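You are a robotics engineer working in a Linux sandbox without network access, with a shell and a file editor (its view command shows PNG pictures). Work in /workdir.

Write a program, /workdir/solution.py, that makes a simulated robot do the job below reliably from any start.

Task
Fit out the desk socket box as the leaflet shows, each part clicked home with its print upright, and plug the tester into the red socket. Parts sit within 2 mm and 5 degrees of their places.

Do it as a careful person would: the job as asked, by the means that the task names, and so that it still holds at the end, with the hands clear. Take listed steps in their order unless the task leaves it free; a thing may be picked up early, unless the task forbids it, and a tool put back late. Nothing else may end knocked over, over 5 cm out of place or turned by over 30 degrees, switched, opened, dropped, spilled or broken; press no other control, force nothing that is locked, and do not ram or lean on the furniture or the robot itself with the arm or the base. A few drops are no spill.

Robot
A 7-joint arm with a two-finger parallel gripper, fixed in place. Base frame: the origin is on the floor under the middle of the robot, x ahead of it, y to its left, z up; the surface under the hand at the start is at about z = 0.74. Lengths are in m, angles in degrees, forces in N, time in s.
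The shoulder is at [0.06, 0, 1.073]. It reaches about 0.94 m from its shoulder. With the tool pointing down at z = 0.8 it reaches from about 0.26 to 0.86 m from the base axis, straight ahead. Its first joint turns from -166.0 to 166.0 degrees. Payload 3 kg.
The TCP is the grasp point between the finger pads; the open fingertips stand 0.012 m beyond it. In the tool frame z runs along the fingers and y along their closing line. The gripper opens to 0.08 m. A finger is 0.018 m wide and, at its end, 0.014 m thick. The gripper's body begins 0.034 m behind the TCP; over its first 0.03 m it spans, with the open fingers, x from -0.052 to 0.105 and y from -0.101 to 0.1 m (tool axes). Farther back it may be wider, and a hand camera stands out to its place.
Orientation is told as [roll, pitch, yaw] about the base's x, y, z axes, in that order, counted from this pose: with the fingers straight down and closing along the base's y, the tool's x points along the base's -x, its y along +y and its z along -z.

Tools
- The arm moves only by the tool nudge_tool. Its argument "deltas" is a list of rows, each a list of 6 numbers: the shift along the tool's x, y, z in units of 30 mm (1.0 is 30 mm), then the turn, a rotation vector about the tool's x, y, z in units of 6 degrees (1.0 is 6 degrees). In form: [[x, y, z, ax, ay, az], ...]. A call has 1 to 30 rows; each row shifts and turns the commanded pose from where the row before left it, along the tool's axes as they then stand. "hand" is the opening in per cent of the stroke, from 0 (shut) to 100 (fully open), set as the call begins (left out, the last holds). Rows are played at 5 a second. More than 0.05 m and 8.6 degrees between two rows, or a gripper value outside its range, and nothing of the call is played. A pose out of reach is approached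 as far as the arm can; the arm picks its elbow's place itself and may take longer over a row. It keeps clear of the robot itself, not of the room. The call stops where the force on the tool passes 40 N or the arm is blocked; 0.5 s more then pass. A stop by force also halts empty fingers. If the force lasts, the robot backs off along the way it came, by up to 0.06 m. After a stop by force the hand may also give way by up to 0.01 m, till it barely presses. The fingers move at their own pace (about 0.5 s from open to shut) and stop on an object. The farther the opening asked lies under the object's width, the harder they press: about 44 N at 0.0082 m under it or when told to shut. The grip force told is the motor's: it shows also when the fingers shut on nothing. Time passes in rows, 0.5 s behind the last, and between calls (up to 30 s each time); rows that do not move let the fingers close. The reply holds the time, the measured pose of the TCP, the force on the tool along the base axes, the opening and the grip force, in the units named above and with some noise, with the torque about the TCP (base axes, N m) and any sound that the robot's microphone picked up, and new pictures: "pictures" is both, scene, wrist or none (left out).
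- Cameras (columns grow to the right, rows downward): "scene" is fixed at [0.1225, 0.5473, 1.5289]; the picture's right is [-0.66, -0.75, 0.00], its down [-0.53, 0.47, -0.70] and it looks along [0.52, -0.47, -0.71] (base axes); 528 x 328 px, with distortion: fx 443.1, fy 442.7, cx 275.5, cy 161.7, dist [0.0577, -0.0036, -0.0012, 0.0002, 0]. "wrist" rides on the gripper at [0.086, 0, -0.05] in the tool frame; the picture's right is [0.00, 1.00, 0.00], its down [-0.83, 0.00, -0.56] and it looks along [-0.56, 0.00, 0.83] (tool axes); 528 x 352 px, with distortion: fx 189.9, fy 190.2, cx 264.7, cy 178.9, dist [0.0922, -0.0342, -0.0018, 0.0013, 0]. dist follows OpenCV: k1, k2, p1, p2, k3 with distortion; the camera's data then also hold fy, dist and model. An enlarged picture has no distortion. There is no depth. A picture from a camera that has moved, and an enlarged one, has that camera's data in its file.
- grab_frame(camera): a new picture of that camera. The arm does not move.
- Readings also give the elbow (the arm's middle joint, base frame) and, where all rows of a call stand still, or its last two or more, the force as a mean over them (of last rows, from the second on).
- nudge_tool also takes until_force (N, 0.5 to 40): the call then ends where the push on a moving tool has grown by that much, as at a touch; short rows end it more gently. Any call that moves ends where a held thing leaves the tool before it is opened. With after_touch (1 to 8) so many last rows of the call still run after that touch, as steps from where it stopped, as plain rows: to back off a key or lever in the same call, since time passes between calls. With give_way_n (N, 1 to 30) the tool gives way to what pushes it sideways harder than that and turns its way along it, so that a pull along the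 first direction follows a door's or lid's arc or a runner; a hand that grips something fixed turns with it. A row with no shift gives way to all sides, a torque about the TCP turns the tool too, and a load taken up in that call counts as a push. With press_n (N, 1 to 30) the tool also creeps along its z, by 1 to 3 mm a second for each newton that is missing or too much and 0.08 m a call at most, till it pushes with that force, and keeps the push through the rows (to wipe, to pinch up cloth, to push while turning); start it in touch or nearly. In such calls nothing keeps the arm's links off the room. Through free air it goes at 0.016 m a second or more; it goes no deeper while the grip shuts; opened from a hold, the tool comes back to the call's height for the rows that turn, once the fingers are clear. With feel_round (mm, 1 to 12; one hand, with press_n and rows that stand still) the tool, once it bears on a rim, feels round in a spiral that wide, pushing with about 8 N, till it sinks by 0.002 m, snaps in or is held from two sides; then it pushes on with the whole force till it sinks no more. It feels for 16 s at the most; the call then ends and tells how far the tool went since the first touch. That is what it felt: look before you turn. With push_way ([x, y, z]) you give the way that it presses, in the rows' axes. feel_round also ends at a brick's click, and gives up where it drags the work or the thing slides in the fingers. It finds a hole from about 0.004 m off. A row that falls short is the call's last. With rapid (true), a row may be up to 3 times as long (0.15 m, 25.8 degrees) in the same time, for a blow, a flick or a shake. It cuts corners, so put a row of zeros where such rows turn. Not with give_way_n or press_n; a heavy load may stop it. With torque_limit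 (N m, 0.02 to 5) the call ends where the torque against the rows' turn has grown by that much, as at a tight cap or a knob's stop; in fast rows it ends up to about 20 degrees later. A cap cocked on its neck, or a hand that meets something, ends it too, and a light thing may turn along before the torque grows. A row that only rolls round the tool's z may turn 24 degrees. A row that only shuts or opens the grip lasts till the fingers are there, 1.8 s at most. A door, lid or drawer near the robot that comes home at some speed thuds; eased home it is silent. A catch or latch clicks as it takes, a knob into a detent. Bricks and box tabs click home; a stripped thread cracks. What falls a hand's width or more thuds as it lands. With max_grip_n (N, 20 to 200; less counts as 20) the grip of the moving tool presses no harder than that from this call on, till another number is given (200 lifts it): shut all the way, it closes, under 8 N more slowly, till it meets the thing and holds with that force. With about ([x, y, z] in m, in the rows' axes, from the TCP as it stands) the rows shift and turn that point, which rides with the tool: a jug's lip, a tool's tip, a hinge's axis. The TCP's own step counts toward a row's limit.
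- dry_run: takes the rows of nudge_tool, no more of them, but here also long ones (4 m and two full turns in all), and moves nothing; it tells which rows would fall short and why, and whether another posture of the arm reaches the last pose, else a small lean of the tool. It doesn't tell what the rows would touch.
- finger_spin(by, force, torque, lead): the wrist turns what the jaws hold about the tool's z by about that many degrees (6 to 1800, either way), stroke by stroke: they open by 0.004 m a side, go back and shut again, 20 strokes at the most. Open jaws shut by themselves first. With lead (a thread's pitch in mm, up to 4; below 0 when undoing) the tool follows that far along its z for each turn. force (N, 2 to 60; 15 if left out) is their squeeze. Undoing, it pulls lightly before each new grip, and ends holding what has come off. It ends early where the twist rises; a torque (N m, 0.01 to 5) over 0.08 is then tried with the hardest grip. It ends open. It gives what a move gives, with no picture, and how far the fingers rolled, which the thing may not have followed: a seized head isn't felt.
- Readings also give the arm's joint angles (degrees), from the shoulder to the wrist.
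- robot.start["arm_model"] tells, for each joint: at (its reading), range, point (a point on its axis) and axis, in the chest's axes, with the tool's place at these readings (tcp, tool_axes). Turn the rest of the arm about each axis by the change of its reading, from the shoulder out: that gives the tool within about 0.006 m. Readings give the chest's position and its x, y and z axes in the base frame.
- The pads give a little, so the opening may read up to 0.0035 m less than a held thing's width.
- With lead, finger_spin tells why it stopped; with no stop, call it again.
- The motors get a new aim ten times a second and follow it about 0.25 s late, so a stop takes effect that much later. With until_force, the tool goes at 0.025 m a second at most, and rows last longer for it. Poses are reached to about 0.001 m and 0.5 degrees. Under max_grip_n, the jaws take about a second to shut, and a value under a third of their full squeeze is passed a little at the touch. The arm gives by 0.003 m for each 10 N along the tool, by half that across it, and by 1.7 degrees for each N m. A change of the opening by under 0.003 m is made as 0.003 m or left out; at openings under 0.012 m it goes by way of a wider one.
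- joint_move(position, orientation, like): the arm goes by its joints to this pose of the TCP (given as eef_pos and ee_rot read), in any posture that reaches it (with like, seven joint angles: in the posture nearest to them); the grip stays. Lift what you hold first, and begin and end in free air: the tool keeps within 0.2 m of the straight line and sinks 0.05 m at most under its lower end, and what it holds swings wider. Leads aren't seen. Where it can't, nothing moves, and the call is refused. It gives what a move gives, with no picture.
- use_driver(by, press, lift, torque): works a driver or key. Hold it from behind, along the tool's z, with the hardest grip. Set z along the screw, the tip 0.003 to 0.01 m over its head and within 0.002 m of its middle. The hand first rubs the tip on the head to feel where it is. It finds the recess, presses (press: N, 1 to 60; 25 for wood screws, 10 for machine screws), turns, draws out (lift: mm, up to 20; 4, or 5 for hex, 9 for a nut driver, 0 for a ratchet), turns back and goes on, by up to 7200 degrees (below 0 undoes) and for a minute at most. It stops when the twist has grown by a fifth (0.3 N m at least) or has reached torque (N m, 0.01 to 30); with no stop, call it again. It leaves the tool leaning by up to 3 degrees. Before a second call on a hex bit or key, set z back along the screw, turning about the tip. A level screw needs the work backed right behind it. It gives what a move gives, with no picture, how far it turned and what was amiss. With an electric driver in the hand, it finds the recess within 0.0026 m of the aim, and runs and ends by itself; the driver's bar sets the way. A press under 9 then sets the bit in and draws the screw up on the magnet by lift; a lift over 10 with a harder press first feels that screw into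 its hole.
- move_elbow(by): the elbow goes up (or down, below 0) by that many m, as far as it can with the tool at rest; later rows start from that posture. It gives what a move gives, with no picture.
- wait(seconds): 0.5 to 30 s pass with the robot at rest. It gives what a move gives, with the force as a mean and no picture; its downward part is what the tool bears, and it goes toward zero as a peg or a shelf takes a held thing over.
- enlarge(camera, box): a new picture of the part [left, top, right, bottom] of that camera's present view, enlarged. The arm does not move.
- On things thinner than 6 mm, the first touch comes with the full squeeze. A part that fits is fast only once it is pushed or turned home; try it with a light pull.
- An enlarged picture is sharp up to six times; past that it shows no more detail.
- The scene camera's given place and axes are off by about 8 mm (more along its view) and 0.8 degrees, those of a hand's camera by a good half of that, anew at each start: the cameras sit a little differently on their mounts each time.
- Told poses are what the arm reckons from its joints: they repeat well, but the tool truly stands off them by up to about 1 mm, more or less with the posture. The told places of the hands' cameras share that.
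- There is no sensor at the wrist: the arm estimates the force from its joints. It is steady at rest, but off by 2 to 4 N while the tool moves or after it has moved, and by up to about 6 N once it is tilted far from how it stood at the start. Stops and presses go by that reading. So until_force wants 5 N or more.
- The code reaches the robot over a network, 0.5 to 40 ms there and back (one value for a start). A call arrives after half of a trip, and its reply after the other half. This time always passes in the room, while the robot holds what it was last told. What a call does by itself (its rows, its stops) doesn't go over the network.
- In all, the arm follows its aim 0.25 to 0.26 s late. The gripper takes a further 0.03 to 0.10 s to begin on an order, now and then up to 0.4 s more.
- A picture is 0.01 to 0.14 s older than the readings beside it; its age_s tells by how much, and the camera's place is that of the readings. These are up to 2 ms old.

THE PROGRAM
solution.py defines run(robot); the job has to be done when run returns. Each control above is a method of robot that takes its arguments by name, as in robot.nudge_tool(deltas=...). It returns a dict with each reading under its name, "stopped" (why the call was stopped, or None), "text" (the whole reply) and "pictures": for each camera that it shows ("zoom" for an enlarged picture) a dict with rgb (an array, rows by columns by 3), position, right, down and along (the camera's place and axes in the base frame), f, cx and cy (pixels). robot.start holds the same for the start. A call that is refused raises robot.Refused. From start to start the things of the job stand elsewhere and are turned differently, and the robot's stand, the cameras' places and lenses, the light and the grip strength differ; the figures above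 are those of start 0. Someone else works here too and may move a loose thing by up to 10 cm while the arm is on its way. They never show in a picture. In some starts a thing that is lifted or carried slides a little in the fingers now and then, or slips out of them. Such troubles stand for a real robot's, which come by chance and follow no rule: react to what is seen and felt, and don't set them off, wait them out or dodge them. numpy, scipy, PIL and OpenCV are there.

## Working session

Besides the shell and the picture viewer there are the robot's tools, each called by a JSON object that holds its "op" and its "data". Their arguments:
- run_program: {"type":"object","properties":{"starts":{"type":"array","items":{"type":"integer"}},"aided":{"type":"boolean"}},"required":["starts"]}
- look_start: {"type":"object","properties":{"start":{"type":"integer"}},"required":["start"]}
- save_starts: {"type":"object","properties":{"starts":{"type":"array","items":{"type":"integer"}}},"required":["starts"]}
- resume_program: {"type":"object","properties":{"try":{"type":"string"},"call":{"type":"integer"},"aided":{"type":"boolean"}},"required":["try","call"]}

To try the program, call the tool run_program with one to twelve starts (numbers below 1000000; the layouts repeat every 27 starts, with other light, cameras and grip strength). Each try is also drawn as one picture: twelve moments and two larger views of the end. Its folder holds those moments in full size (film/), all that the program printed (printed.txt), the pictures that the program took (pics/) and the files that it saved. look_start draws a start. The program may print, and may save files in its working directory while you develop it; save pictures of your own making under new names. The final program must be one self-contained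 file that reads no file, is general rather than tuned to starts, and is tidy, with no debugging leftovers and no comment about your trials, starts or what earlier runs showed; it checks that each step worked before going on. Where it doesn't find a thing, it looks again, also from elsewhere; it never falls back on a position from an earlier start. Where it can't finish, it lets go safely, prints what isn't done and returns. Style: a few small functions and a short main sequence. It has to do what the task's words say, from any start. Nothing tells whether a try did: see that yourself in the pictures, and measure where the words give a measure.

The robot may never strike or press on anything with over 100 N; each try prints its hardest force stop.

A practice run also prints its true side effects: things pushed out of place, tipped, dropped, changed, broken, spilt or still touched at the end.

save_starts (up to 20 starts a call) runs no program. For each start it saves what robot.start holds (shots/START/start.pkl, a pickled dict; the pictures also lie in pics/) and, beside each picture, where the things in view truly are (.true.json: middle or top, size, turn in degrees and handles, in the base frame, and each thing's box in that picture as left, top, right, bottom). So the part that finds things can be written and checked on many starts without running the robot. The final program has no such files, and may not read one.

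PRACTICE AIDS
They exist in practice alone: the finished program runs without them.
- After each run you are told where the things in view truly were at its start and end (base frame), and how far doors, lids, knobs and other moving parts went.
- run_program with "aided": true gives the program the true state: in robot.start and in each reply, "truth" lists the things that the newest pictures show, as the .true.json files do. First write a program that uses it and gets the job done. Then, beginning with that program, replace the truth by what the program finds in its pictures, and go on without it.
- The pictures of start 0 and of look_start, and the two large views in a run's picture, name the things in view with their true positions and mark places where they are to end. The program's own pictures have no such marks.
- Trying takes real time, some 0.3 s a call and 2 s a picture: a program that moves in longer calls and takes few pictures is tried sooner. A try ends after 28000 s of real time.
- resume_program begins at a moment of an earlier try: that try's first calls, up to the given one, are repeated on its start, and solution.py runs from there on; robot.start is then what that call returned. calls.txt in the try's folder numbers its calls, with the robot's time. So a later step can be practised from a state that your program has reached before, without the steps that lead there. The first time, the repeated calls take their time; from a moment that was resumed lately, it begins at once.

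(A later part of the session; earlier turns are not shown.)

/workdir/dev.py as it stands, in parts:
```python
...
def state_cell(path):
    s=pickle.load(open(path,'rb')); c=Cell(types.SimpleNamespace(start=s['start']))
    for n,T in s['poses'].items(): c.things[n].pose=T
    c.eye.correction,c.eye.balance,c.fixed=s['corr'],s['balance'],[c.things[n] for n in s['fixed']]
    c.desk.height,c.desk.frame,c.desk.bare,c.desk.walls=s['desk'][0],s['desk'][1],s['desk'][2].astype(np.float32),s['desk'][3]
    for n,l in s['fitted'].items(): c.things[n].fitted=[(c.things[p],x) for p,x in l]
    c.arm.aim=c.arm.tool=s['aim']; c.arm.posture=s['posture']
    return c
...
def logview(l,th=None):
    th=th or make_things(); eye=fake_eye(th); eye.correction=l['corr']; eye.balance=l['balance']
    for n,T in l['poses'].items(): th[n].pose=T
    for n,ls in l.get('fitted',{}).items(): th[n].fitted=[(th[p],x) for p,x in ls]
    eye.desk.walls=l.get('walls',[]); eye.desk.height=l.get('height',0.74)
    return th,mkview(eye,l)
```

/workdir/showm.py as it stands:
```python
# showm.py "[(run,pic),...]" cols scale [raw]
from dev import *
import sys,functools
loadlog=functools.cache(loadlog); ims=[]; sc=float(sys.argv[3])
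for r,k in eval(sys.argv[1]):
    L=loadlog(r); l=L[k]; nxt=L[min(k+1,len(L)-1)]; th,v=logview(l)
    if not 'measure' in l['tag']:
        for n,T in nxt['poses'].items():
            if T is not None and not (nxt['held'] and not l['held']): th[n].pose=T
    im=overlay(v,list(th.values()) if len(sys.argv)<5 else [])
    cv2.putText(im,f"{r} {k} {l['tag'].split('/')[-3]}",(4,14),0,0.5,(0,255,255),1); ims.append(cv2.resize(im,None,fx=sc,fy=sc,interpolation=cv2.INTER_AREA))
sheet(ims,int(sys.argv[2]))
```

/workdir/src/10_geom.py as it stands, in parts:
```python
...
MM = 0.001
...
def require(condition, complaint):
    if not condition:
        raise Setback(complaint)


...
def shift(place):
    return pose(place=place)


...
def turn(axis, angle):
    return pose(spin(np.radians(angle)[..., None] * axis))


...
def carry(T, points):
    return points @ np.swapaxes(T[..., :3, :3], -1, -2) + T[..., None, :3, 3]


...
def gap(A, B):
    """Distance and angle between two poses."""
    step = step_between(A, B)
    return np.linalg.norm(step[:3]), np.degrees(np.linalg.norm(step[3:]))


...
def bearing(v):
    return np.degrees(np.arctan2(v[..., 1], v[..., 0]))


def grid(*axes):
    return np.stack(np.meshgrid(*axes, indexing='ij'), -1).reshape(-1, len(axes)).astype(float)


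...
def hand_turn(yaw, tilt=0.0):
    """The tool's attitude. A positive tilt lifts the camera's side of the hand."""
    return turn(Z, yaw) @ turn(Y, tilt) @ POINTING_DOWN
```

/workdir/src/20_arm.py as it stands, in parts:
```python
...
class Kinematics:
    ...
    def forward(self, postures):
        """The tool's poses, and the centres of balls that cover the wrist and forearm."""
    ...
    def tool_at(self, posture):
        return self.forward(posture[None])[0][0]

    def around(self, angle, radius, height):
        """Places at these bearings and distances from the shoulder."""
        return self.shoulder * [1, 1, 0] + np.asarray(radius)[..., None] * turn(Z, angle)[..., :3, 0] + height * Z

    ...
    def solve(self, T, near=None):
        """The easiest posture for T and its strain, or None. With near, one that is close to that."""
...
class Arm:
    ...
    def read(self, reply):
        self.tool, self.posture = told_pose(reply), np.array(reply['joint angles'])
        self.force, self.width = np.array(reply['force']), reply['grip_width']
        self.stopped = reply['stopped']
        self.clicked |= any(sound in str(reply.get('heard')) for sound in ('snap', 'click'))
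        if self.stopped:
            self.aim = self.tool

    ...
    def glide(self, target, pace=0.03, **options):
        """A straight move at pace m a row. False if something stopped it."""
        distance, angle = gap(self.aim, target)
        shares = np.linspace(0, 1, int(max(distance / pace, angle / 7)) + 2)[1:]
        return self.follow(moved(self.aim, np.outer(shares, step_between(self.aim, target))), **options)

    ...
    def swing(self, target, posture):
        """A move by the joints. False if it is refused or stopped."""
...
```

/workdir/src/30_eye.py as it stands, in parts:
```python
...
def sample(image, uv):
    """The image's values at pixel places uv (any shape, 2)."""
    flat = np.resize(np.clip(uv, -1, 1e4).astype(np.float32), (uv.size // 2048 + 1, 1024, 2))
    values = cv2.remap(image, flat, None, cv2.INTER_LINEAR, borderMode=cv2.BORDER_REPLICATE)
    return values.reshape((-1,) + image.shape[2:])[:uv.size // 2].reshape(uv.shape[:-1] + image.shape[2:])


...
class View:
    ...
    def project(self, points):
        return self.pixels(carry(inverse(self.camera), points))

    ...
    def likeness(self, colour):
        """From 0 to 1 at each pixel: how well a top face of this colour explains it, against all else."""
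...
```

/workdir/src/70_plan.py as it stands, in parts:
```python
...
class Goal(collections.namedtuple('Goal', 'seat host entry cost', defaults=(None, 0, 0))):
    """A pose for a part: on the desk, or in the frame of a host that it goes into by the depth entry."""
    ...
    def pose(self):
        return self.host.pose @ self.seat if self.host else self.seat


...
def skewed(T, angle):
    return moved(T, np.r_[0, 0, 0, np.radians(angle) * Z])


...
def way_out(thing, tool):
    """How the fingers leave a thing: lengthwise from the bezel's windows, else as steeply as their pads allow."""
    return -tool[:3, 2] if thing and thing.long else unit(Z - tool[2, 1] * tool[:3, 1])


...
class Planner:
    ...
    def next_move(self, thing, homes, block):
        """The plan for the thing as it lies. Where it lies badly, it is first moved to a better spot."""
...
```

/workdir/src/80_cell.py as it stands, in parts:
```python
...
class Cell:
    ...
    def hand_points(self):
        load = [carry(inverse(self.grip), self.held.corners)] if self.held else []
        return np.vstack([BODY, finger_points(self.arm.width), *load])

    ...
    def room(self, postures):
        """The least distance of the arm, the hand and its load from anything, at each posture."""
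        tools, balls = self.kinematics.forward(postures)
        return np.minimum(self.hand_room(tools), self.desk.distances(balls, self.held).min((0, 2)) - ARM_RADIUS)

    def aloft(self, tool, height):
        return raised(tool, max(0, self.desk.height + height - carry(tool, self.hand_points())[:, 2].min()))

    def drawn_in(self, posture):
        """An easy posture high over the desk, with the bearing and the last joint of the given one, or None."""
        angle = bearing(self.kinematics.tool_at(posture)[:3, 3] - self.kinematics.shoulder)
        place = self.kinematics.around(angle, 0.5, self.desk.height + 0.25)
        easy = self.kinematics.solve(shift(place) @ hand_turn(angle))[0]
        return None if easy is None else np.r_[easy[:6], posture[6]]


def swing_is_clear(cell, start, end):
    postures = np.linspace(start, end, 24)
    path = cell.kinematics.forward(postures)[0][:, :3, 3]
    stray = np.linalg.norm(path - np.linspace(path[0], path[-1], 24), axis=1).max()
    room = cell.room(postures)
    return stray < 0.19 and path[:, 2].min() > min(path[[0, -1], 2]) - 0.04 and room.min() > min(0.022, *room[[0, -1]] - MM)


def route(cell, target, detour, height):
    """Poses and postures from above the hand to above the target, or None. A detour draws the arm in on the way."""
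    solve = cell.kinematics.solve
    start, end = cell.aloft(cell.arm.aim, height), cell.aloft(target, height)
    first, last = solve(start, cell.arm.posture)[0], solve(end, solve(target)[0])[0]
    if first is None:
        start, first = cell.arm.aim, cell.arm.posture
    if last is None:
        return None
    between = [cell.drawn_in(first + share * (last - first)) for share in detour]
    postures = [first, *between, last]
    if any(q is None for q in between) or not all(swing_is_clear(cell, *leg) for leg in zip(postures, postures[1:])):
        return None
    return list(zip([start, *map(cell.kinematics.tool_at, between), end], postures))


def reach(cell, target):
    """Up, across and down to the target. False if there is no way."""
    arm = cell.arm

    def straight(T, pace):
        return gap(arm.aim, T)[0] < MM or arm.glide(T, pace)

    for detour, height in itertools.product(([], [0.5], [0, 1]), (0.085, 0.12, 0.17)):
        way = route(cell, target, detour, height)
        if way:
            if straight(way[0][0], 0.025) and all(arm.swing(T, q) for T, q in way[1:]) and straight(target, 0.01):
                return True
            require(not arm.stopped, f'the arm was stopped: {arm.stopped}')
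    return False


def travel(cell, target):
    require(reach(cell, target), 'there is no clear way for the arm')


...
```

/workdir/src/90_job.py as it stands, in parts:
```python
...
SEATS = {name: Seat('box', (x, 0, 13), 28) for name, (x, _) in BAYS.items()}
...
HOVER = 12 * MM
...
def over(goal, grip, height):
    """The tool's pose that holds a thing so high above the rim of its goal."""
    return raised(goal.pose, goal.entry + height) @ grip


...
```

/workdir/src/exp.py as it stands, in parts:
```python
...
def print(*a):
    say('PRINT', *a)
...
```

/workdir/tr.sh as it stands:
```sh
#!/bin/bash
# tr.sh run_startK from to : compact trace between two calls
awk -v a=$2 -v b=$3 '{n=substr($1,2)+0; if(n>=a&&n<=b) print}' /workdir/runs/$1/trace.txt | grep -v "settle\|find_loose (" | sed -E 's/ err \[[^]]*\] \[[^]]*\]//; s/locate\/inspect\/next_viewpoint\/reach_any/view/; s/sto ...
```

```bash
cd /workdir; ./tr.sh 026_start58 362 378 200; echo; ./tr.sh 026_start63 462 545 170
```

```text
[363] line_up/sink/follow t480 [490.8 522.7 822.2] F [1.3 2.6 1.] w15.8/38 
[364] push_home/sink/follow t484 [490.9 523.4 809.7] F [0.2 -1.5 2.8] w15.8/38 snap the force on the tool changed by as much 
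[365] push_home/let_go/follow t485 [490.8 523.2 809.7] F [2.5 2.6 1.5] w15.8/38 
[366] push_home/let_go/grip/follow t487 [490.8 523.1 809.6] F [1.3 -1.1 0.4] w25.7/0 
[367] push_home/let_go/follow t488 [490.7 522.1 848.8] F [0.9 0.2 -0.6] w25.7/0 
[368] pic 75 check_home
[368] measure yellow: d[-0.9 -1.5 0.7] tilt 0.3/0 yaw -43.6/-45.0 z 0.791 q0.64 moved [0. 0.1 0.6]
[368] ==== fit blue
[369] view/reach/swing t489 [487.1 430.5 876.1] F [0.2 0.2 0.3] w25.7/0 
[370] pic 76 recheck
[371] pic 77 inspect
[371] inspect blue: d[-1.7 -3.4 8.1] tilt 180.0/90 yaw -144.2/-56.0 z 0.747 q0.77
[371] PRINT Setback: there is no way to take the blue jack.
[372] recover/let_go/follow t517 [487.2 430.9 876.] F [0.1 0.1 0.4] w25.7/0 
[373] recover/let_go/grip/follow t518 [487.2 430.9 876.] F [0.2 0.2 0.5] w35.6/0 
[374] recover/let_go/follow t519 [487.2 430.5 916.] F [0.4 -0.9 0.6] w35.6/0 
[374] ==== fit blue
[375] view/reach/swing t520 [484.4 434.6 876.5] F [0.4 0.1 1.2] w35.6/0 
[376] pic 78 recheck
[377] pic 79 inspect
[377] inspect blue: d[-1.7 -2.8 7.9] tilt 180.0/90 yaw -144.8/-56.0 z 0.747 q0.79
[377] PRINT Setback: there is no way to take the blue jack.
[378] recover/let_go/follow t547 [484.2 434.6 876.2] F [0.8 0.3 1.3] w35.6/0 

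[462] set_down/line_up/travel/straight/follow t622 [448.8 431.5 782.4] F [1.1 0.3 -1.] w35.9/33 
[463] pic 99 check_hold
[463] check_hold tester: d[-0.6 -0.2 1.] tilt 90.2/90 yaw -149.6/-150.0 z 0.768 grip [-2.3 13.4 -0.7] q0.73
[466] set_down/sink/follow t625 [450.9 431.7 771.8] F [1.8 0.2 -0.3] w35.9/32 the force on the tool changed by as much a
[467] set_down/let_go/follow t626 [450.9 431.7 771.8] F [1.8 0.2 -0.4] w35.9/33 
[468] set_down/let_go/grip/follow t627 [450.9 431.7 771.8] F [2. 0.4 -0.7] w45.9/0 
[469] set_down/let_go/follow t628 [450.8 430.9 811.4] F [0.5 0.5 -1.6] w45.9/0 
[470] view/reach/straight/follow t629 [450.6 431.1 839.8] F [1.5 -0.1 -1.6] w45.9/0 
[471] view/reach/swing t632 [434.7 436.2 881.5] F [-0.2 -0.1 0.3] w45.9/0 
[472] pic 100 recheck
[473] pic 101 inspect
[473] inspect tester: d[-0.6 0.7 0.5] tilt 90.0/90 yaw -150.1/-150.0 z 0.757 q0.77
[473] plan tester cost 3.2 grip [0. 15.5 4.5] span 38 skew 0 tilts -30 60 goal [0.364 0.575 0.784]
[474] travel/swing t637 [364.4 559.8 848.4] F [-3.4 1.9 2.6] w45.9/0 
[475] travel/straight/follow t638 [364.4 559.5 819.8] F [-1.1 2.1 4.] w45.9/0 
[476] pic 102 check_place
[476] measure block:[363.9 574.5 752.7] q0.94 moved [-0.1 -0.5 -0.2]
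[477] take/grip/follow t639 [364.5 559.4 819.7] F [-1. 2.1 3.6] w55.9/0 
[477] PRINT Setback: there is no clear way for the arm.
[478] recover/let_go/follow t640 [364.4 559.4 819.7] F [-1. 2.2 3.6] w55.9/0 
[479] recover/let_go/grip/follow t640 [364.4 559.4 819.7] F [-1. 2.2 3.6] w65.9/0 
[480] recover/let_go/follow t642 [364.1 559.1 859.8] F [-1.4 2.4 2.6] w65.9/0 
[481] view/reach/swing t646 [434.3 436.8 882.3] F [-1.4 0.2 0.6] w65.9/0 
[482] pic 103 recheck
[483] pic 104 inspect
[483] inspect tester: d[-0.5 0.7 0.8] tilt 90.0/90 yaw -150.1/-150.0 z 0.757 q0.77
[483] plan tester cost 4.6 grip [0. 15.5 4.5] span 38 skew 0 tilts -30 60 goal [0.364 0.575 0.784]
[484] travel/swing t651 [364. 559.2 847.9] F [-2.3 2.1 3.2] w65.9/0 
[485] travel/straight/follow t652 [363.7 559.3 819.6] F [-3. 2.2 3.6] w65.9/0 
[486] pic 105 check_place
[486] measure block:[363.9 574.7 752.7] q0.95 moved [-0. 0.2 -0.]
[487] take/grip/follow t653 [363.7 559.3 819.6] F [-3.1 2.2 3.5] w55.9/0 
[487] PRINT Setback: there is no clear way for the arm.
[488] recover/let_go/follow t654 [363.7 559.3 819.6] F [-3.1 2.2 3.5] w55.9/0 
[489] recover/let_go/grip/follow t655 [363.7 559.3 819.6] F [-3.1 2.2 3.5] w65.9/0 
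[490] recover/let_go/follow t656 [363.2 559.1 859.6] F [-1.8 2.1 3.3] w65.9/0 
[491] view/reach/swing t660 [434.2 436.8 881.8] F [-0.5 0. 0.3] w65.9/0 
[492] pic 106 recheck
[493] pic 107 inspect
[493] inspect tester: d[-0.5 1. 0.8] tilt 90.1/90 yaw -150.2/-150.0 z 0.757 q0.77
[493] plan tester cost 0.2 grip [0. 12.5 0.] span 38 skew 0 tilts 0 0 goal [0.477 0.403 0.757]
[494] take/grip/follow t663 [434.1 436.9 881.8] F [-0.4 0.1 0.2] w55.9/0 
[495] take/travel/swing t668 [447.5 432.3 837.1] F [0.7 1.2 0.4] w55.9/0 
[496] take/travel/straight/follow t669 [447.4 432. 820.7] F [-0.1 0.7 0.1] w55.9/0 
[497] pic 108 check_place
[502] take/sink/follow t674 [448.2 432.6 770.2] F [0. 1.4 1.4] w55.9/0 
[503] take/grip/follow t676 [448.1 432.6 770.2] F [0. 1.4 1.4] w37.5/34 
[504] take/sink/follow t678 [447.9 432.3 800.] F [0.1 0.3 -0.4] w37.5/33 
[505] set_down/line_up/travel/straight/follow t679 [448.1 432.8 854.8] F [-0.1 0.9 0.1] w37.5/33 
[506] set_down/line_up/travel/swing t679 [477.5 402.4 854.1] F [-0.7 0.4 0.2] w37.5/33 
[507] set_down/line_up/travel/straight/follow t682 [477.7 402.8 782.] F [0. 0.8 0.8] w37.5/32 
[508] pic 109 check_hold
[508] check_hold tester: d[-0.5 0.1 1.5] tilt 90.1/90 yaw -150.0/-150.0 z 0.768 grip [-0.7 12.5 1.3] q0.71
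[513] set_down/sink/follow t686 [477.2 405.2 770.3] F [-0.3 1.2 1.6] w37.5/33 the force on the tool changed by as much a
[514] set_down/let_go/follow t687 [477.2 405.2 770.3] F [-0.2 1. 1.2] w37.5/33 
[515] set_down/let_go/grip/follow t688 [477.2 405.2 770.3] F [-0.3 1. 1.1] w47.5/0 
[516] set_down/let_go/follow t689 [477.7 404.5 810.] F [-0.2 1.4 0.9] w47.5/0 
[517] view/reach/straight/follow t690 [477.9 404.7 837.1] F [-0.1 0.9 0.5] w47.5/0 
[518] view/reach/swing t694 [463.8 408.1 881.4] F [0. 0.7 0.8] w47.5/0 
[519] pic 110 recheck
[520] pic 111 inspect
[521] view/reach/swing t702 [484.1 448.5 875.3] F [1.1 0.6 0.2] w47.5/0 
[522] pic 112 inspect
[522] inspect tester: d[-0.1 0.2 -0.] tilt 90.1/90 yaw -149.9/-150.0 z 0.757 q0.76
[522] plan tester cost 5.4 grip [0. 14. 4.5] span 38 skew 0 tilts -30 60 goal [0.364 0.575 0.784]
[523] travel/swing t709 [364.1 561.1 847.8] F [-2.2 3. 3.1] w47.5/0 
[524] travel/straight/follow t710 [364.4 561.3 819.7] F [-3.1 3. 2.5] w47.5/0 
[525] pic 113 check_place
[525] measure block:[364.3 574.8 752.9] q0.94 moved [0.4 0.1 0.1]
[526] take/grip/follow t711 [364.4 561.1 819.6] F [-3.2 3. 2.3] w56.4/0 
[526] PRINT Setback: there is no clear way for the arm.
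[527] recover/let_go/follow t712 [364.4 561.1 819.6] F [-3.2 3. 2.3] w56.4/0 
[528] recover/let_go/grip/follow t713 [364.4 561.1 819.6] F [-3.2 3.1 2.3] w66.4/0 
[529] recover/let_go/follow t714 [364.3 560.7 859.1] F [-2.2 3.6 2.8] w66.4/0 
[530] view/reach/swing t719 [463.5 409.5 881.9] F [-0.8 1.3 1.2] w66.4/0 
[531] pic 114 recheck
[532] pic 115 inspect
[532] inspect tester: d[-0.8 0. 0.6] tilt 90.1/90 yaw -150.2/-150.0 z 0.757 q0.77
[532] plan tester cost 9.5 grip [0. 14. 4.5] span 38 skew 0 tilts -30 60 goal [0.364 0.575 0.784]
[533] travel/swing t734 [364.2 561.3 847.9] F [-2.2 1.6 3.1] w66.4/0 
[534] travel/straight/follow t735 [364.5 561. 819.7] F [-2. 2.7 3.8] w66.4/0 
[535] pic 116 check_place
[535] measure block:[364.1 574.7 752.8] q0.95 moved [-0.2 -0.1 -0.]
[536] take/grip/follow t736 [364.5 560.8 819.6] F [-2. 2.7 3.7] w56.4/0 
[536] PRINT Setback: there is no clear way for the arm.
[537] recover/let_go/follow t737 [364.5 560.8 819.6] F [-2. 2.7 3.7] w56.4/0 
[538] recover/let_go/grip/follow t738 [364.5 560.8 819.6] F [-2.1 2.7 3.7] w66.4/0 
[539] recover/let_go/follow t739 [364.8 560.1 859.7] F [-1.4 1.9 2.5] w66.4/0 
[540] view/reach/swing t743 [462.7 409.7 882.2] F [-1. 1.3 1.4] w66.4/0 
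[541] pic 117 recheck
[542] pic 118 inspect
[542] inspect tester: d[-0.9 0.2 0.6] tilt 90.1/90 yaw -150.2/-150.0 z 0.757 q0.77
[542] plan tester cost 16.5 grip [0. 14. 4.5] span 38 skew 0 tilts -30 60 goal [0.364 0.575 0.784]
[543] travel/swing t759 [364.2 560.9 848.7] F [-2.5 2.3 3.3] w66.4/0 
[544] travel/straight/follow t760 [364.5 560.8 819.9] F [-2.3 1.9 2.7] w66.4/0 
[545] pic 119 check_place
[545] measure block:[363.9 575. 752.7] q0.95 moved [-0.2 0.3 -0.1]
```

```bash
cd /workdir; ls runs/026_start63/*.pkl; cat > t30.py <<'E'
from dev import *
c=state_cell('runs/026_start63/state_tester.pkl')
L=loadlog('026_start63'); l=L[102]
for n,T in l['poses'].items(): c.things[n].pose=T
th=c.things['tester']; seat=SEATS['tester']
homes=[Goal(shift(np.array(seat.place)*MM),c.things['red'],seat.entry*MM)]
p=c.planner.next_move(th,homes,c.things['block'])
A=over(p.goal,p.grip,HOVER); tool=th.pose@p.grip; B=shift(0.05*way_out(th,tool))@tool
k=c.kinematics
print(k.solve(A),k.solve(B), k.low,k.high)
c.arm.aim=c.arm.tool=A; c.arm.posture=k.solve(A)[0]; c.arm.width=0.056
def info(a,b):
    P=np.linspace(a,b,24); path=k.forward(P)[0][:,:3,3]; stray=np.linalg.norm(path-np.linspace(path[0],path[-1],24),axis=1).max(); room=c.room(P)
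    return 'stray %.3f sink %.3f top %.3f room %.3f (%.3f %.3f)'%(stray,min(path[[0,-1],2])-path[:,2].min(),path[:,2].max()-0.74,room.min(),room[0],room[-1])
for h in (0.085,0.12,0.17):
    s,e=c.aloft(A,h),c.aloft(B,h); f,la=k.solve(s,c.arm.posture)[0],k.solve(e,k.solve(B)[0])[0]
    print(h,f,la,info(f,la))
    for det in ([0.5],[0,1]):
        ps=[f,*[c.drawn_in(f+x*(la-f)) for x in det],la]
        print('  ',[info(a,b) for a,b in zip(ps,ps[1:])])
E
python3 t30.py; python3 showm.py "[('026_start58',k) for k in (7,76,77)]" 3 0.9
```

```text
runs/026_start63/log.pkl
runs/026_start63/state_bezel.pkl
runs/026_start63/state_blue.pkl
runs/026_start63/state_charger.pkl
runs/026_start63/state_data.pkl
runs/026_start63/state_red.pkl
runs/026_start63/state_switch.pkl
runs/026_start63/state_tester.pkl
runs/026_start63/state_tester559.pkl
runs/026_start63/state_tester641.pkl
runs/026_start63/state_tester723.pkl
runs/026_start63/state_white.pkl
runs/026_start63/state_yellow.pkl
(array([ 51.763,  33.737,   6.11 , 117.537, 130.445,  35.461,  22.5  ]), np.float64(1.9960327459822358)) (array([109.176,  57.865, -59.051, 108.964,  26.229,  53.832, 100.5  ]), np.float64(1.9129714572771688)) [-164.  -99. -164.    6. -164.  -33. -209.] [164.  99. 164. 174. 164. 179. 119.]
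0.085 [ 51.586  29.87    6.683 119.008 128.474  33.783  25.5  ] [110.044  56.231 -60.414 109.375  24.951  54.986 100.5  ] stray 0.106 sink 0.095 top 0.108 room -0.015 (0.068 0.051)
   ['stray 0.061 sink 0.000 top 0.250 room 0.068 (0.068 0.222)', 'stray 0.122 sink 0.066 top 0.250 room 0.000 (0.222 0.051)']
   ['stray 0.062 sink 0.000 top 0.250 room 0.068 (0.068 0.225)', 'stray 0.003 sink 0.000 top 0.250 room 0.193 (0.225 0.193)', 'stray 0.123 sink 0.066 top 0.250 room 0.000 (0.193 0.051)']
0.12 [ 47.37   25.658  11.633 120.212 125.43   30.474  28.5  ] [111.874  53.026 -63.337 109.819  22.325  57.588 100.5  ] stray 0.113 sink 0.104 top 0.143 room 0.011 (0.103 0.086)
   ['stray 0.058 sink 0.000 top 0.250 room 0.103 (0.103 0.222)', 'stray 0.124 sink 0.078 top 0.250 room 0.002 (0.222 0.086)']
   ['stray 0.059 sink 0.000 top 0.250 room 0.103 (0.103 0.226)', 'stray 0.003 sink 0.000 top 0.250 room 0.193 (0.226 0.193)', 'stray 0.125 sink 0.078 top 0.250 room 0.000 (0.193 0.086)']
0.17 [ 53.525  19.009   5.889 122.188 120.459  29.644  37.5  ] [112.391  45.311 -64.562 109.735  14.124  60.763 103.5  ] stray 0.099 sink 0.088 top 0.193 room 0.062 (0.153 0.136)
   ['stray 0.052 sink 0.000 top 0.250 room 0.153 (0.153 0.224)', 'stray 0.112 sink 0.084 top 0.250 room 0.041 (0.224 0.136)']
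   ['stray 0.053 sink 0.000 top 0.250 room 0.153 (0.153 0.228)', 'stray 0.003 sink 0.000 top 0.250 room 0.191 (0.228 0.191)', 'stray 0.113 sink 0.084 top 0.250 room 0.042 (0.191 0.136)']
```

View /workdir/tmp/m.png

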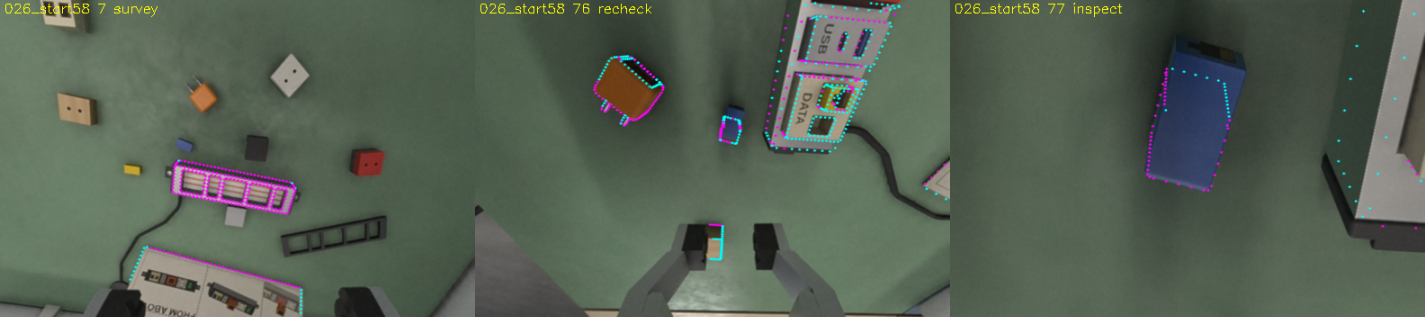

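```bash
cd /workdir; grep -h REFUSED runs/02[016]_start*/trace.txt | sed -E 's/array//g' | cut -c1-260 | head -20; ./tr.sh 026_start56 192 204 150
```

```text
[210] REFUSED joint_move [64. 22. -24. 132. 125. -21. -71.] [0.496 0.167 0.881] {'position': ([0.57 , -0.176, 0.885]), 'orientation': ([-0.011, 60. , -119.681]), 'like': ([-24.278, 24.376, -11.443, 122.969, 71.738, 71.512, 34.5])} it found no way there; nothin
[211] REFUSED joint_move [55. 14. -17. 129. 132. -28. -82.] [0.496 0.167 0.931] {'position': ([0.57 , -0.176, 0.935]), 'orientation': ([-0.011, 60. , -119.681]), 'like': ([-34.925, 17.644, -0.453, 124.454, 66.597, 70.086, 40.5])} it found no way there; nothing
[211] REFUSED joint_move [55. 14. -17. 129. 132. -28. -82.] [0.496 0.167 0.931] {'position': ([0.56 , -0.005, 0.989]), 'orientation': ([0. , 0. , -68.061]), 'like': ([1.154, -2.073, -1.762, 133.988, -0.104, 48.07 , 67.5])} it found no way there; nothing moved
[211] REFUSED joint_move [55. 14. -17. 129. 132. -28. -82.] [0.496 0.167 0.931] {'position': ([0.56 , -0.005, 0.989]), 'orientation': ([0. , 0. , -68.061]), 'like': ([1.154, -2.073, -1.762, 133.988, -0.104, 48.07 , 67.5])} it found no way there; nothing moved
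[211] REFUSED joint_move [55. 14. -17. 129. 132. -28. -82.] [0.496 0.167 0.931] {'position': ([0.56 , -0.005, 0.989]), 'orientation': ([0. , 0. , -68.061]), 'like': ([1.154, -2.073, -1.762, 133.988, -0.104, 48.07 , 67.5])} it found no way there; nothing moved
[211] REFUSED joint_move [55. 14. -17. 129. 132. -28. -82.] [0.496 0.167 0.931] {'position': ([0.527, 0.178, 0.989]), 'orientation': ([0. , 0. , -16.485]), 'like': ([25.102, -2.089, -4.208, 134.002, -0.214, 48.062, 37.5])} it found no way there; nothing moved
[211] REFUSED joint_move [55. 14. -17. 129. 132. -28. -82.] [0.496 0.167 0.931] {'position': ([0.527, 0.178, 0.989]), 'orientation': ([0. , 0. , -16.485]), 'like': ([25.102, -2.089, -4.208, 134.002, -0.214, 48.062, 37.5])} it found no way there; nothing moved
[211] REFUSED joint_move [55. 14. -17. 129. 132. -28. -82.] [0.496 0.167 0.931] {'position': ([0.527, 0.178, 0.989]), 'orientation': ([0. , 0. , -16.485]), 'like': ([25.102, -2.089, -4.208, 134.002, -0.214, 48.062, 37.5])} it found no way there; nothing moved
[386] REFUSED joint_move [-72. 11. 54. 153. 74. 18. -131.] [0.46 -0.112 0.841] {'position': ([0.574, -0.175, 0.848]), 'orientation': ([0.384, 60.027, -89.663]), 'like': ([-36.185, 38.896, 2.466, 103.027, 45.028, 83.797, 31.5])} it found no way there; nothing m
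[387] REFUSED joint_move [-72. -0. 55. 154. 73. 27. -124.] [0.461 -0.112 0.875] {'position': ([0.574, -0.175, 0.883]), 'orientation': ([0.384, 60.027, -89.663]), 'like': ([-29.45 , 35.099, -5.538, 103.662, 48.268, 88.553, 31.5])} it found no way there; nothing
[60] REFUSED joint_move [22. 66. 1. 52. -26. 38. -132.] [0.87 0.308 0.863] {'position': ([0.384, 0.481, 0.864]), 'orientation': ([0., 30., 0.]), 'like': ([51.874, 32.029, -2.514, 103.773, 25.813, 67.085, 34.5])} it found no way there; nothing moved
[318] REFUSED joint_move [45. 25. 6. 125. 96. 2. -105.] [0.473 0.396 0.842] {'position': ([0.571, 0.569, 0.849]), 'orientation': ([0.007, 60.003, -59.402]), 'like': ([30.228, 57.879, 10.588, 72.438, 60.893, 62.382, 58.5])} it found no way there; nothing moved
[319] REFUSED joint_move [46. 20. 5. 130. 80. 3. -89.] [0.473 0.396 0.876] {'position': ([0.571, 0.569, 0.884]), 'orientation': ([0.007, 60.003, -59.402]), 'like': ([37.647, 53.571, -0.965, 73.815, 69.23 , 68.07 , 58.5])} it found no way there; nothing moved
[277] REFUSED joint_move [-10. 8. -11. 152. 102. 38. 29.] [0.472 -0.101 0.843] {'position': ([0.575, -0.224, 0.859]), 'orientation': ([-0.003, -45.012, 89.687]), 'like': ([-33.787, 34.237, -0.839, 104.045, 37.785, 74.957, -145.5])} it found no way there; nothi
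[95] REFUSED joint_move [23. 67. -1. 52. -24. 38. -133.] [0.87 0.308 0.863] {'position': ([0.384, 0.481, 0.864]), 'orientation': ([0., 30., 0.]), 'like': ([51.808, 32.082, -2.457, 103.735, 25.782, 67.066, 34.5])} it found no way there; nothing moved
[96] REFUSED joint_move [23. 63. -1. 53. -24. 40. -134.] [0.87 0.308 0.898] {'position': ([0.384, 0.481, 0.899]), 'orientation': ([0., 30., 0.]), 'like': ([56.194, 28.941, -7.675, 103.354, 27.333, 71.206, 34.5])} it found no way there; nothing moved
[97] REFUSED joint_move [23. 59. 0. 54. -23. 44. -136.] [0.87 0.308 0.949] {'position': ([0.384, 0.481, 0.949]), 'orientation': ([0., 30., 0.]), 'like': ([53.731, 24.573, -5.238, 102.227, 24.976, 75.745, 37.5])} it found no way there; nothing moved
[62] REFUSED joint_move [23. 67. -1. 52. -24. 38. -132.] [0.87 0.31 0.864] {'position': ([0.384, 0.481, 0.864]), 'orientation': ([0., 30., 0.]), 'like': ([51.827, 32.05 , -2.446, 103.698, 25.803, 67.153, 34.5])} it found no way there; nothing moved
[63] REFUSED joint_move [23. 63. -0. 53. -24. 40. -133.] [0.871 0.31 0.898] {'position': ([0.384, 0.481, 0.899]), 'orientation': ([0., 30., 0.]), 'like': ([56.225, 28.916, -7.677, 103.308, 27.36 , 71.297, 34.5])} it found no way there; nothing moved
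[64] REFUSED joint_move [22. 59. 1. 53. -24. 44. -135.] [0.871 0.31 0.948] {'position': ([0.384, 0.481, 0.949]), 'orientation': ([0., 30., 0.]), 'like': ([53.765, 24.558, -5.244, 102.168, 25.01 , 75.839, 37.5])} it found no way there; nothing moved
[192] push_home/sink/follow t273 [665.2 2.7 801.1] F [1.2 2.5 0.6] w43.7/43 snap the force on the tool changed by as much 
[193] push_home/let_go/follow t273 [665.2 2.7 801.1] F [1.9 3.9 1.] w43.7/42 
[194] push_home/let_go/grip/follow t274 [664.9 1.9 801.1] F [1.6 0.7 1.7] w53.6/0 
[195] push_home/let_go/follow t276 [664.9 1.6 840.5] F [1. 1.4 1.] w53.6/0 
[196] pic 41 check_home
[196] measure charger: d[0.7 0.4 0.6] tilt 0.0/0 yaw -89.7/-90.0 z 0.773 q0.85 moved [-0.2 0.1 0.1]
[196] ==== fit switch
[197] view/reach/swing t278 [490.6 289.9 881.] F [1. 1.4 0.5] w53.6/0 
[198] pic 42 recheck
[199] pic 43 inspect
[199] inspect switch: d[1.5 0.3 1.3] tilt 90.0/90 yaw 37.7/-9.0 z 0.751 q0.91
[199] plan switch cost 2.0 grip [11.2 0. 5.] span 45 skew 0 tilts -30 60 goal [0.575 -0.264 0.788]
[200] take/grip/follow t280 [491.1 289.8 880.9] F [0.6 1.5 0.3] w62.5/0 
[200] PRINT Setback: there is no clear way for the arm.
[201] recover/let_go/follow t281 [491.1 289.8 880.9] F [0.7 1.5 0.3] w62.5/0 
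[202] recover/let_go/grip/follow t282 [491.1 289.9 880.9] F [0.7 1.5 0.4] w72.5/0 
[203] recover/let_go/follow t283 [490.4 289.9 921.1] F [0.1 2.1 1.] w72.5/0 
[204] view/reach/swing t284 [492.1 290.6 880.7] F [0. 1. 1.2] w72.5/0 
```

```bash
cd /workdir; cp src/80_cell.py tmp/80_cell_old.py; python3 - <<'E'
s=open('src/80_cell.py').read()
a=s.index('    def drawn_in(self, posture):'); b=s.index('def travel(cell, target):')
s=s[:a].rstrip()+'''


def swing_is_clear(cell, start, end):
    """Whether the hand goes about straight from one posture to another, with nothing in the arm's way."""
    postures = np.linspace(start, end, 24)
    path = cell.kinematics.forward(postures)[0][:, :3, 3]
    if (abs(path - np.linspace(path[0], path[-1], 24)) > [0.1, 0.1, 0.035]).any():
        return False
    room = cell.room(postures)
    return room.min() > min(0.022, *room[[0, -1]] - MM)


def halfway(cell, start, end, height):
    """Postures to pass through between two others: on the straight line, or with the hand upright and in easy reach."""
    kinematics, middle = cell.kinematics, (start + end) / 2
    tools = kinematics.forward(np.array([start, middle, end]))[0]
    place = tools[::2, :3, 3].mean(0)
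    yield kinematics.solve(cell.aloft(pose(tools[1, :3, :3], place), height), middle)[0]
    angle = bearing(place - kinematics.shoulder)
    easy = kinematics.solve(cell.aloft(shift(kinematics.around(angle, 0.52, place[2])) @ hand_turn(angle), height))[0]
    yield None if easy is None else np.r_[easy[:6], middle[6]]


def bridge(cell, start, end, height, splits=3):
    """Postures that lead on from the start to the end by clear swings, or None."""
    if swing_is_clear(cell, start, end):
        return [end]
    for middle in halfway(cell, start, end, height) if splits else ():
        there = middle is not None and bridge(cell, start, middle, height, splits - 1)
        onward = there and bridge(cell, middle, end, height, splits - 1)
        if onward:
            return there + onward
    return None


def route(cell, target, height):
    """Poses and postures from above the hand to above the target, or None."""
    solve = cell.kinematics.solve
    start, end = cell.aloft(cell.arm.aim, height), cell.aloft(target, height)
    first, last = solve(start, cell.arm.posture)[0], solve(end, solve(target)[0])[0]
    if first is None:
        start, first = cell.arm.aim, cell.arm.posture
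    way = last is not None and bridge(cell, first, last, height)
    return way and [(start, first), *((cell.kinematics.tool_at(q), q) for q in way[:-1]), (end, last)]


def reach(cell, target):
    """Up, across and down to the target, no higher than need be. False if there is no way."""
    arm = cell.arm

    def straight(T, pace):
        return gap(arm.aim, T)[0] < MM or arm.glide(T, pace)

    for height in (0.075, 0.1, 0.13, 0.17, 0.22):
        way = route(cell, target, height)
        if way:
            if straight(way[0][0], 0.025) and all(arm.swing(T, q) for T, q in way[1:]) and straight(target, 0.01):
                return True
            require(not arm.stopped, f'the arm was stopped: {arm.stopped}')
    return False


'''+s[b:]
open('src/80_cell.py','w').write(s)
E
cat > t31.py <<'E'
# route benchmark on planned moves from saved states
from dev import *
import sys, multiprocessing as mp
def one(path):
    c=state_cell(path); name=path.split('state_')[1][:-4]; th=c.things[name]; seat=SEATS[name]; k=c.kinematics; out=[]
    if th.pose is None or c.things['block'].pose is None or c.things[seat.host].pose is None: return []
    homes=[Goal(shift(np.array(seat.place)*MM)@turn(Z,y),c.things[seat.host],seat.entry*MM) for y in (0,180)[:1+th.dark_foot]]
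    def go(T,tag):
        t=time.process_time()
        for h in (0.075,0.1,0.13,0.17,0.22):
            w=route(c,T,h)
            if w: break
        dt=time.process_time()-t
        if w:
            P=np.vstack([np.linspace(a[1],b[1],10) for a,b in zip(w,w[1:])]); tools=k.forward(P)[0]
            top=carry(tools,c.hand_points())[...,2].min(1).max()-c.desk.height
            tilt=np.degrees(np.arccos(-tools[:,2,2].max()))
            out.append((path,tag,h,len(w)-1,top,tilt,dt))
        else: out.append((path,tag,None,0,0,0,dt))
        c.arm.aim=c.arm.tool=T; c.arm.posture=k.solve(T)[0]
    for _ in range(3):
        try: p=c.planner.next_move(th,homes,c.things['block'])
        except Setback: break
        c.arm.width=p.opening; tool=skewed(th.pose,p.skew)@p.grip; G=over(p.goal,p.grip,HOVER)
        if p.goal.entry: go(G,'preview')
        go(shift(0.05*way_out(th,tool))@tool,'pick')
        c.held,c.grip=th,p.grip; c.arm.width=p.span
        go(G,'carry'); c.held=None; th.pose=p.goal.pose
        if p.goal.host is homes[0].host: break
    return out
if __name__=='__main__':
    paths=[f for r in sys.argv[1:] for f in sorted(glob.glob(f'runs/{r}*/state_*.pkl')) if not f[-5].isdigit()]
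    R=[x for o in mp.Pool(2).map(one,paths) for x in o]
    pickle.dump(R,open('tmp/t31.pkl','wb'))
    for tag in ('preview','pick','carry'):
        r=[x for x in R if x[1]==tag]; ok=[x for x in r if x[2]]
        print(tag,len(r),'fails',[x[0][5:] for x in r if not x[2]],'heights',collections.Counter(x[2] for x in ok),'legs',collections.Counter(x[3] for x in ok),'top',np.percentile([x[4] for x in ok],[50,90,100]),'tilt',np.percentile([x[5] for x in ok],[50,90,100]),'cpu',np.percentile([x[6] for x in r],[50,90,100]))
E
export OMP_NUM_THREADS=1 OPENBLAS_NUM_THREADS=1; time python3 t31.py 026 021
```

```text
preview 218 fails [] heights Counter({0.075: 192, 0.1: 26}) legs Counter({1: 94, 2: 43, 4: 43, 3: 28, 5: 6, 6: 4}) top [0.088 0.429 0.432] tilt [49.99  60.011 60.645] cpu [0.023 0.097 0.147]
pick 378 fails [] heights Counter({0.075: 377, 0.1: 1}) legs Counter({1: 302, 3: 36, 2: 29, 4: 10, 6: 1}) top [0.084 0.107 0.266] tilt [ 0.314 40.    60.403] cpu [0.008 0.028 0.154]
carry 378 fails [] heights Counter({0.075: 375, 0.1: 3}) legs Counter({1: 207, 3: 64, 2: 55, 4: 40, 5: 5, 6: 4, 7: 3}) top [0.076 0.08  0.101] tilt [ 0.252 60.003 60.403] cpu [0.01  0.045 0.16 ]
real	5m22.367s
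user	10m29.312s
sys	0m2.060s
```

```bash
cd /workdir; cat t22.py; cat t24.py; cat t7.py | head -60
```

```text
# benchmark of tumbled on all logged calls: t22.py runs...
from dev import *
import sys,re,multiprocessing as mp
KEY={v:k for k,v in NAMES.items()}
def cases(run):
    pics=[]; out=[]
    for line in open(f'/workdir/runs/{run}/trace.txt'):
        m=re.match(r'\[\d+\] pic (\d+) (\w+)',line)
        if m:
            k,tag=int(m[1]),m[2]
            if pics and pics[-1][1]!=tag: pics=[]
            pics.append((k,tag))
        m=re.match(r'\[(\d+)\] tumbled (\w+):',line)
        if m: out.append((m[2],[k for k,_ in pics][-3:],pics[-1][1]))
    return out
def one(run):
    L=loadlog(run); res=[]
    for name,pics,tag in cases(run):
        th,v=logview(L[pics[-1]]); V=[mkview(v.eye,L[k]) for k in pics]; t=th[name]
        trs=[x for k in pics for x in L[k]['truth'] or [] if NAMES.get(x['name'])==name]
        if not trs: continue
        tr=trs[-1]
        if tag=='inspect': c,radius=np.array(tr['centre'])+[0.004,-0.004,0],0.02
        else: c,radius=np.array(tr['centre'])+[0.02,-0.02,0],0.12+t.half.max(); t.pose=None
        t0=time.process_time(); q,T=tumbled(t,V,c,radius); dt=time.process_time()-t0
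        if T is None: res.append((False,f'{run} {name} {pics} NONE')); continue
        mid=carry(T,((t.corners.min(0)+t.corners.max(0))/2)[None])[0]; d=np.linalg.norm(mid-tr['centre'])*1000; tilt=np.degrees(np.arccos(np.clip(T[2,2],-1,1)))
        ok=d<4 and min(abs(tilt-tr['tilt']),abs(180-tilt-tr['tilt']) if t.long else 99)<5
        res.append((ok,f"{run} {name} {pics} {tag} q{q:.2f} d{d:.0f} tilt {tilt:.0f}/{tr['tilt']} {dt:.1f}s"))
    return res
if __name__=='__main__':
    R=sum(mp.Pool(2).map(one,sys.argv[1:],1),[])
    for ok,s in R:
        if not ok: print(s)
    print(sum(ok for ok,_ in R),'of',len(R))
# margins of the way round in logged inspections: t24.py names runs...
from dev import *
import sys,re,multiprocessing as mp
def one(run):
    L=loadlog(run); pics=[]; out=[]
    for line in open(f'/workdir/runs/{run}/trace.txt'):
        m=re.match(r'\[\d+\] pic (\d+) (\w+)',line)
        if m:
            if m[2]=='inspect': pics.append(int(m[1]))
            else: pics=[]
        m=re.match(r'\[(\d+)\] inspect (\w+):',line)
        if m and m[2] in sys.argv[1].split(',') and pics and pics[-1]+1<len(L):
            name=m[2]; th,v=logview(L[pics[-1]]); V=[mkview(v.eye,L[k]) for k in pics]; t=th[name]; T=L[pics[-1]+1]['poses'][name]
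            if T is None: continue
            poses=[t.resting(T@Q,t.foot(T)) for Q in t.lookalikes]
            fits=[best_of(t,[refine(t,P,V,FLAT,4*MM)],V) for P in poses]
            sc=np.array([f[0]*(1+0.7*print_match(t,f[1],V)) for f in fits])
            same=np.array([gap(f[1],T)[1]<20 or t.dark_foot and gap(f[1]@turn(Z,180),T)[1]<20 for f in fits])
            k=np.flatnonzero(~same)[sc[~same].argmax()]
            out.append((sc[same].max()/sc[k],f'{run} {name} {pics} up{T[2,2]:.0f} q{max(f[0] for f,s in zip(fits,same) if s):.2f} rival z.z {fits[k][1][:3,2]@T[:3,2]:.0f} x.x {fits[k][1][:3,0]@T[:3,0]:.0f}'))
    return out
R=sorted(sum(mp.Pool(2).map(one,sys.argv[2:],1),[]))
for r,s in [x for x in R if " up1 " in x[1]][:7]+[x for x in R if "z.z 1 " not in x[1]][:7]: print('%.3f'%r,s)
print(len(R),'median %.2f'%np.median([r for r,_ in R]))
# offline planner on far placements: t7.py states...
from dev import *
import sys
def chain(c,name):
    th=c.things; thing=th[name]; seat=SEATS[name]; host=th[seat.host]; out=''; worst=0
    homes=[Goal(shift(np.array(seat.place)*MM)@turn(Z,yaw),host,seat.entry*MM) for yaw in (0,180)[:1+thing.dark_foot]]
    for k in range(5):
        try: p=c.planner.next_move(thing,homes,th['block'])
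        except Setback: return out+' NOWAY',99
        A,B=thing.pose@p.grip,p.goal.pose@p.grip
        kind='H' if p.goal.host is host else 'B' if p.goal.host else 'D'
        out+=f' {kind}{p.cost:.1f}({tilt_of(A):.0f},{tilt_of(B):.0f})'+'s'*bool(p.skew)+(f'[{p.grip[0,3]*1000:.0f},{p.span*1000:.0f}]' if thing.long else ''); thing.pose=p.goal.pose; worst=max(worst,p.cost)
        if kind=='H': return out,worst
    return out+' LOOP',99
if __name__=='__main__':
  rng=np.random.default_rng(0); res=collections.defaultdict(list); t0=time.time()
  for d in sys.argv[1:]:
    c=state_cell(f'runs/{d}/state_red.pkl'); th=c.things; P0={n:t.pose for n,t in th.items()}
    if any(P0[n] is None for n in SEATS): print('skip',d); continue
    for src in SEATS:
        r=np.linalg.norm(P0[src][:2,3]-[0.06,0])
        if r<0.8 or src=='bezel': continue
        for name in ('red','charger','yellow','tester'):
          for yaw in rng.uniform(0,360)+np.arange(0,360,72):
            for n in th: th[n].pose=P0[n]
            for n in SEATS:
                if n==name: break
                th[n].pose=th[SEATS[n].host].pose@shift(np.array(SEATS[n].place)*MM)
            if th[src].pose is P0[src]: th[src].pose=P0[name]
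            side={'red':np.eye(4),'tester':turn(X,90)}.get(name,turn(Y,-90))
            th[name].pose=th[name].resting(shift(P0[src][:3,3])@turn(Z,yaw)@side,c.desk.height)
            out,w=chain(c,name); res[name].append(w)
            if w>9: print(d[-6:],src,round(r,3),name,int((yaw-bearing(P0[src][:3,3]-[0.06,0,0]))%360),out,flush=True)
  for n,a in res.items(): print(n,len(a),(np.array(a)>90).sum(),np.percentile(a,[50,75]).round(1))
  print(time.time()-t0)
```

```bash
cd /workdir; cat > t32.py <<'E'
from dev import *
L=loadlog('026_start29')
for k in (13,14,15,16,17,18,19,20):
    th,v=logview(L[k]); uv=v.project(grid(np.linspace(-.012,.012,5),np.linspace(-.012,.012,5),[0])+[0.535,0.113,0.782])
    print(k,(sample(v.image,uv)*v.eye.balance).mean(0),{c:round(float(sample(v.likeness(c),uv).mean()),2) for c in ('black','grey','desk','blue')})
E
python3 t32.py
```

```text
13 [64.775 65.8   65.956] {'black': 1.0, 'grey': 0.04, 'desk': 0.26, 'blue': 0.03}
14 [58.849 60.114 60.393] {'black': 1.0, 'grey': 0.02, 'desk': 0.29, 'blue': 0.02}
15 [84.657 85.658 85.968] {'black': 0.42, 'grey': 1.0, 'desk': 0.21, 'blue': 0.02}
16 [81.639 82.01  82.024] {'black': 0.9, 'grey': 0.99, 'desk': 0.2, 'blue': 0.02}
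17 [57.297 58.234 58.604] {'black': 1.0, 'grey': 0.01, 'desk': 0.28, 'blue': 0.02}
18 [93.652 94.722 94.979] {'black': 0.05, 'grey': 1.0, 'desk': 0.21, 'blue': 0.02}
19 [92.488 92.97  92.846] {'black': 0.06, 'grey': 1.0, 'desk': 0.19, 'blue': 0.02}
20 [81.925 82.747 82.77 ] {'black': 0.75, 'grey': 0.98, 'desk': 0.22, 'blue': 0.02}
```

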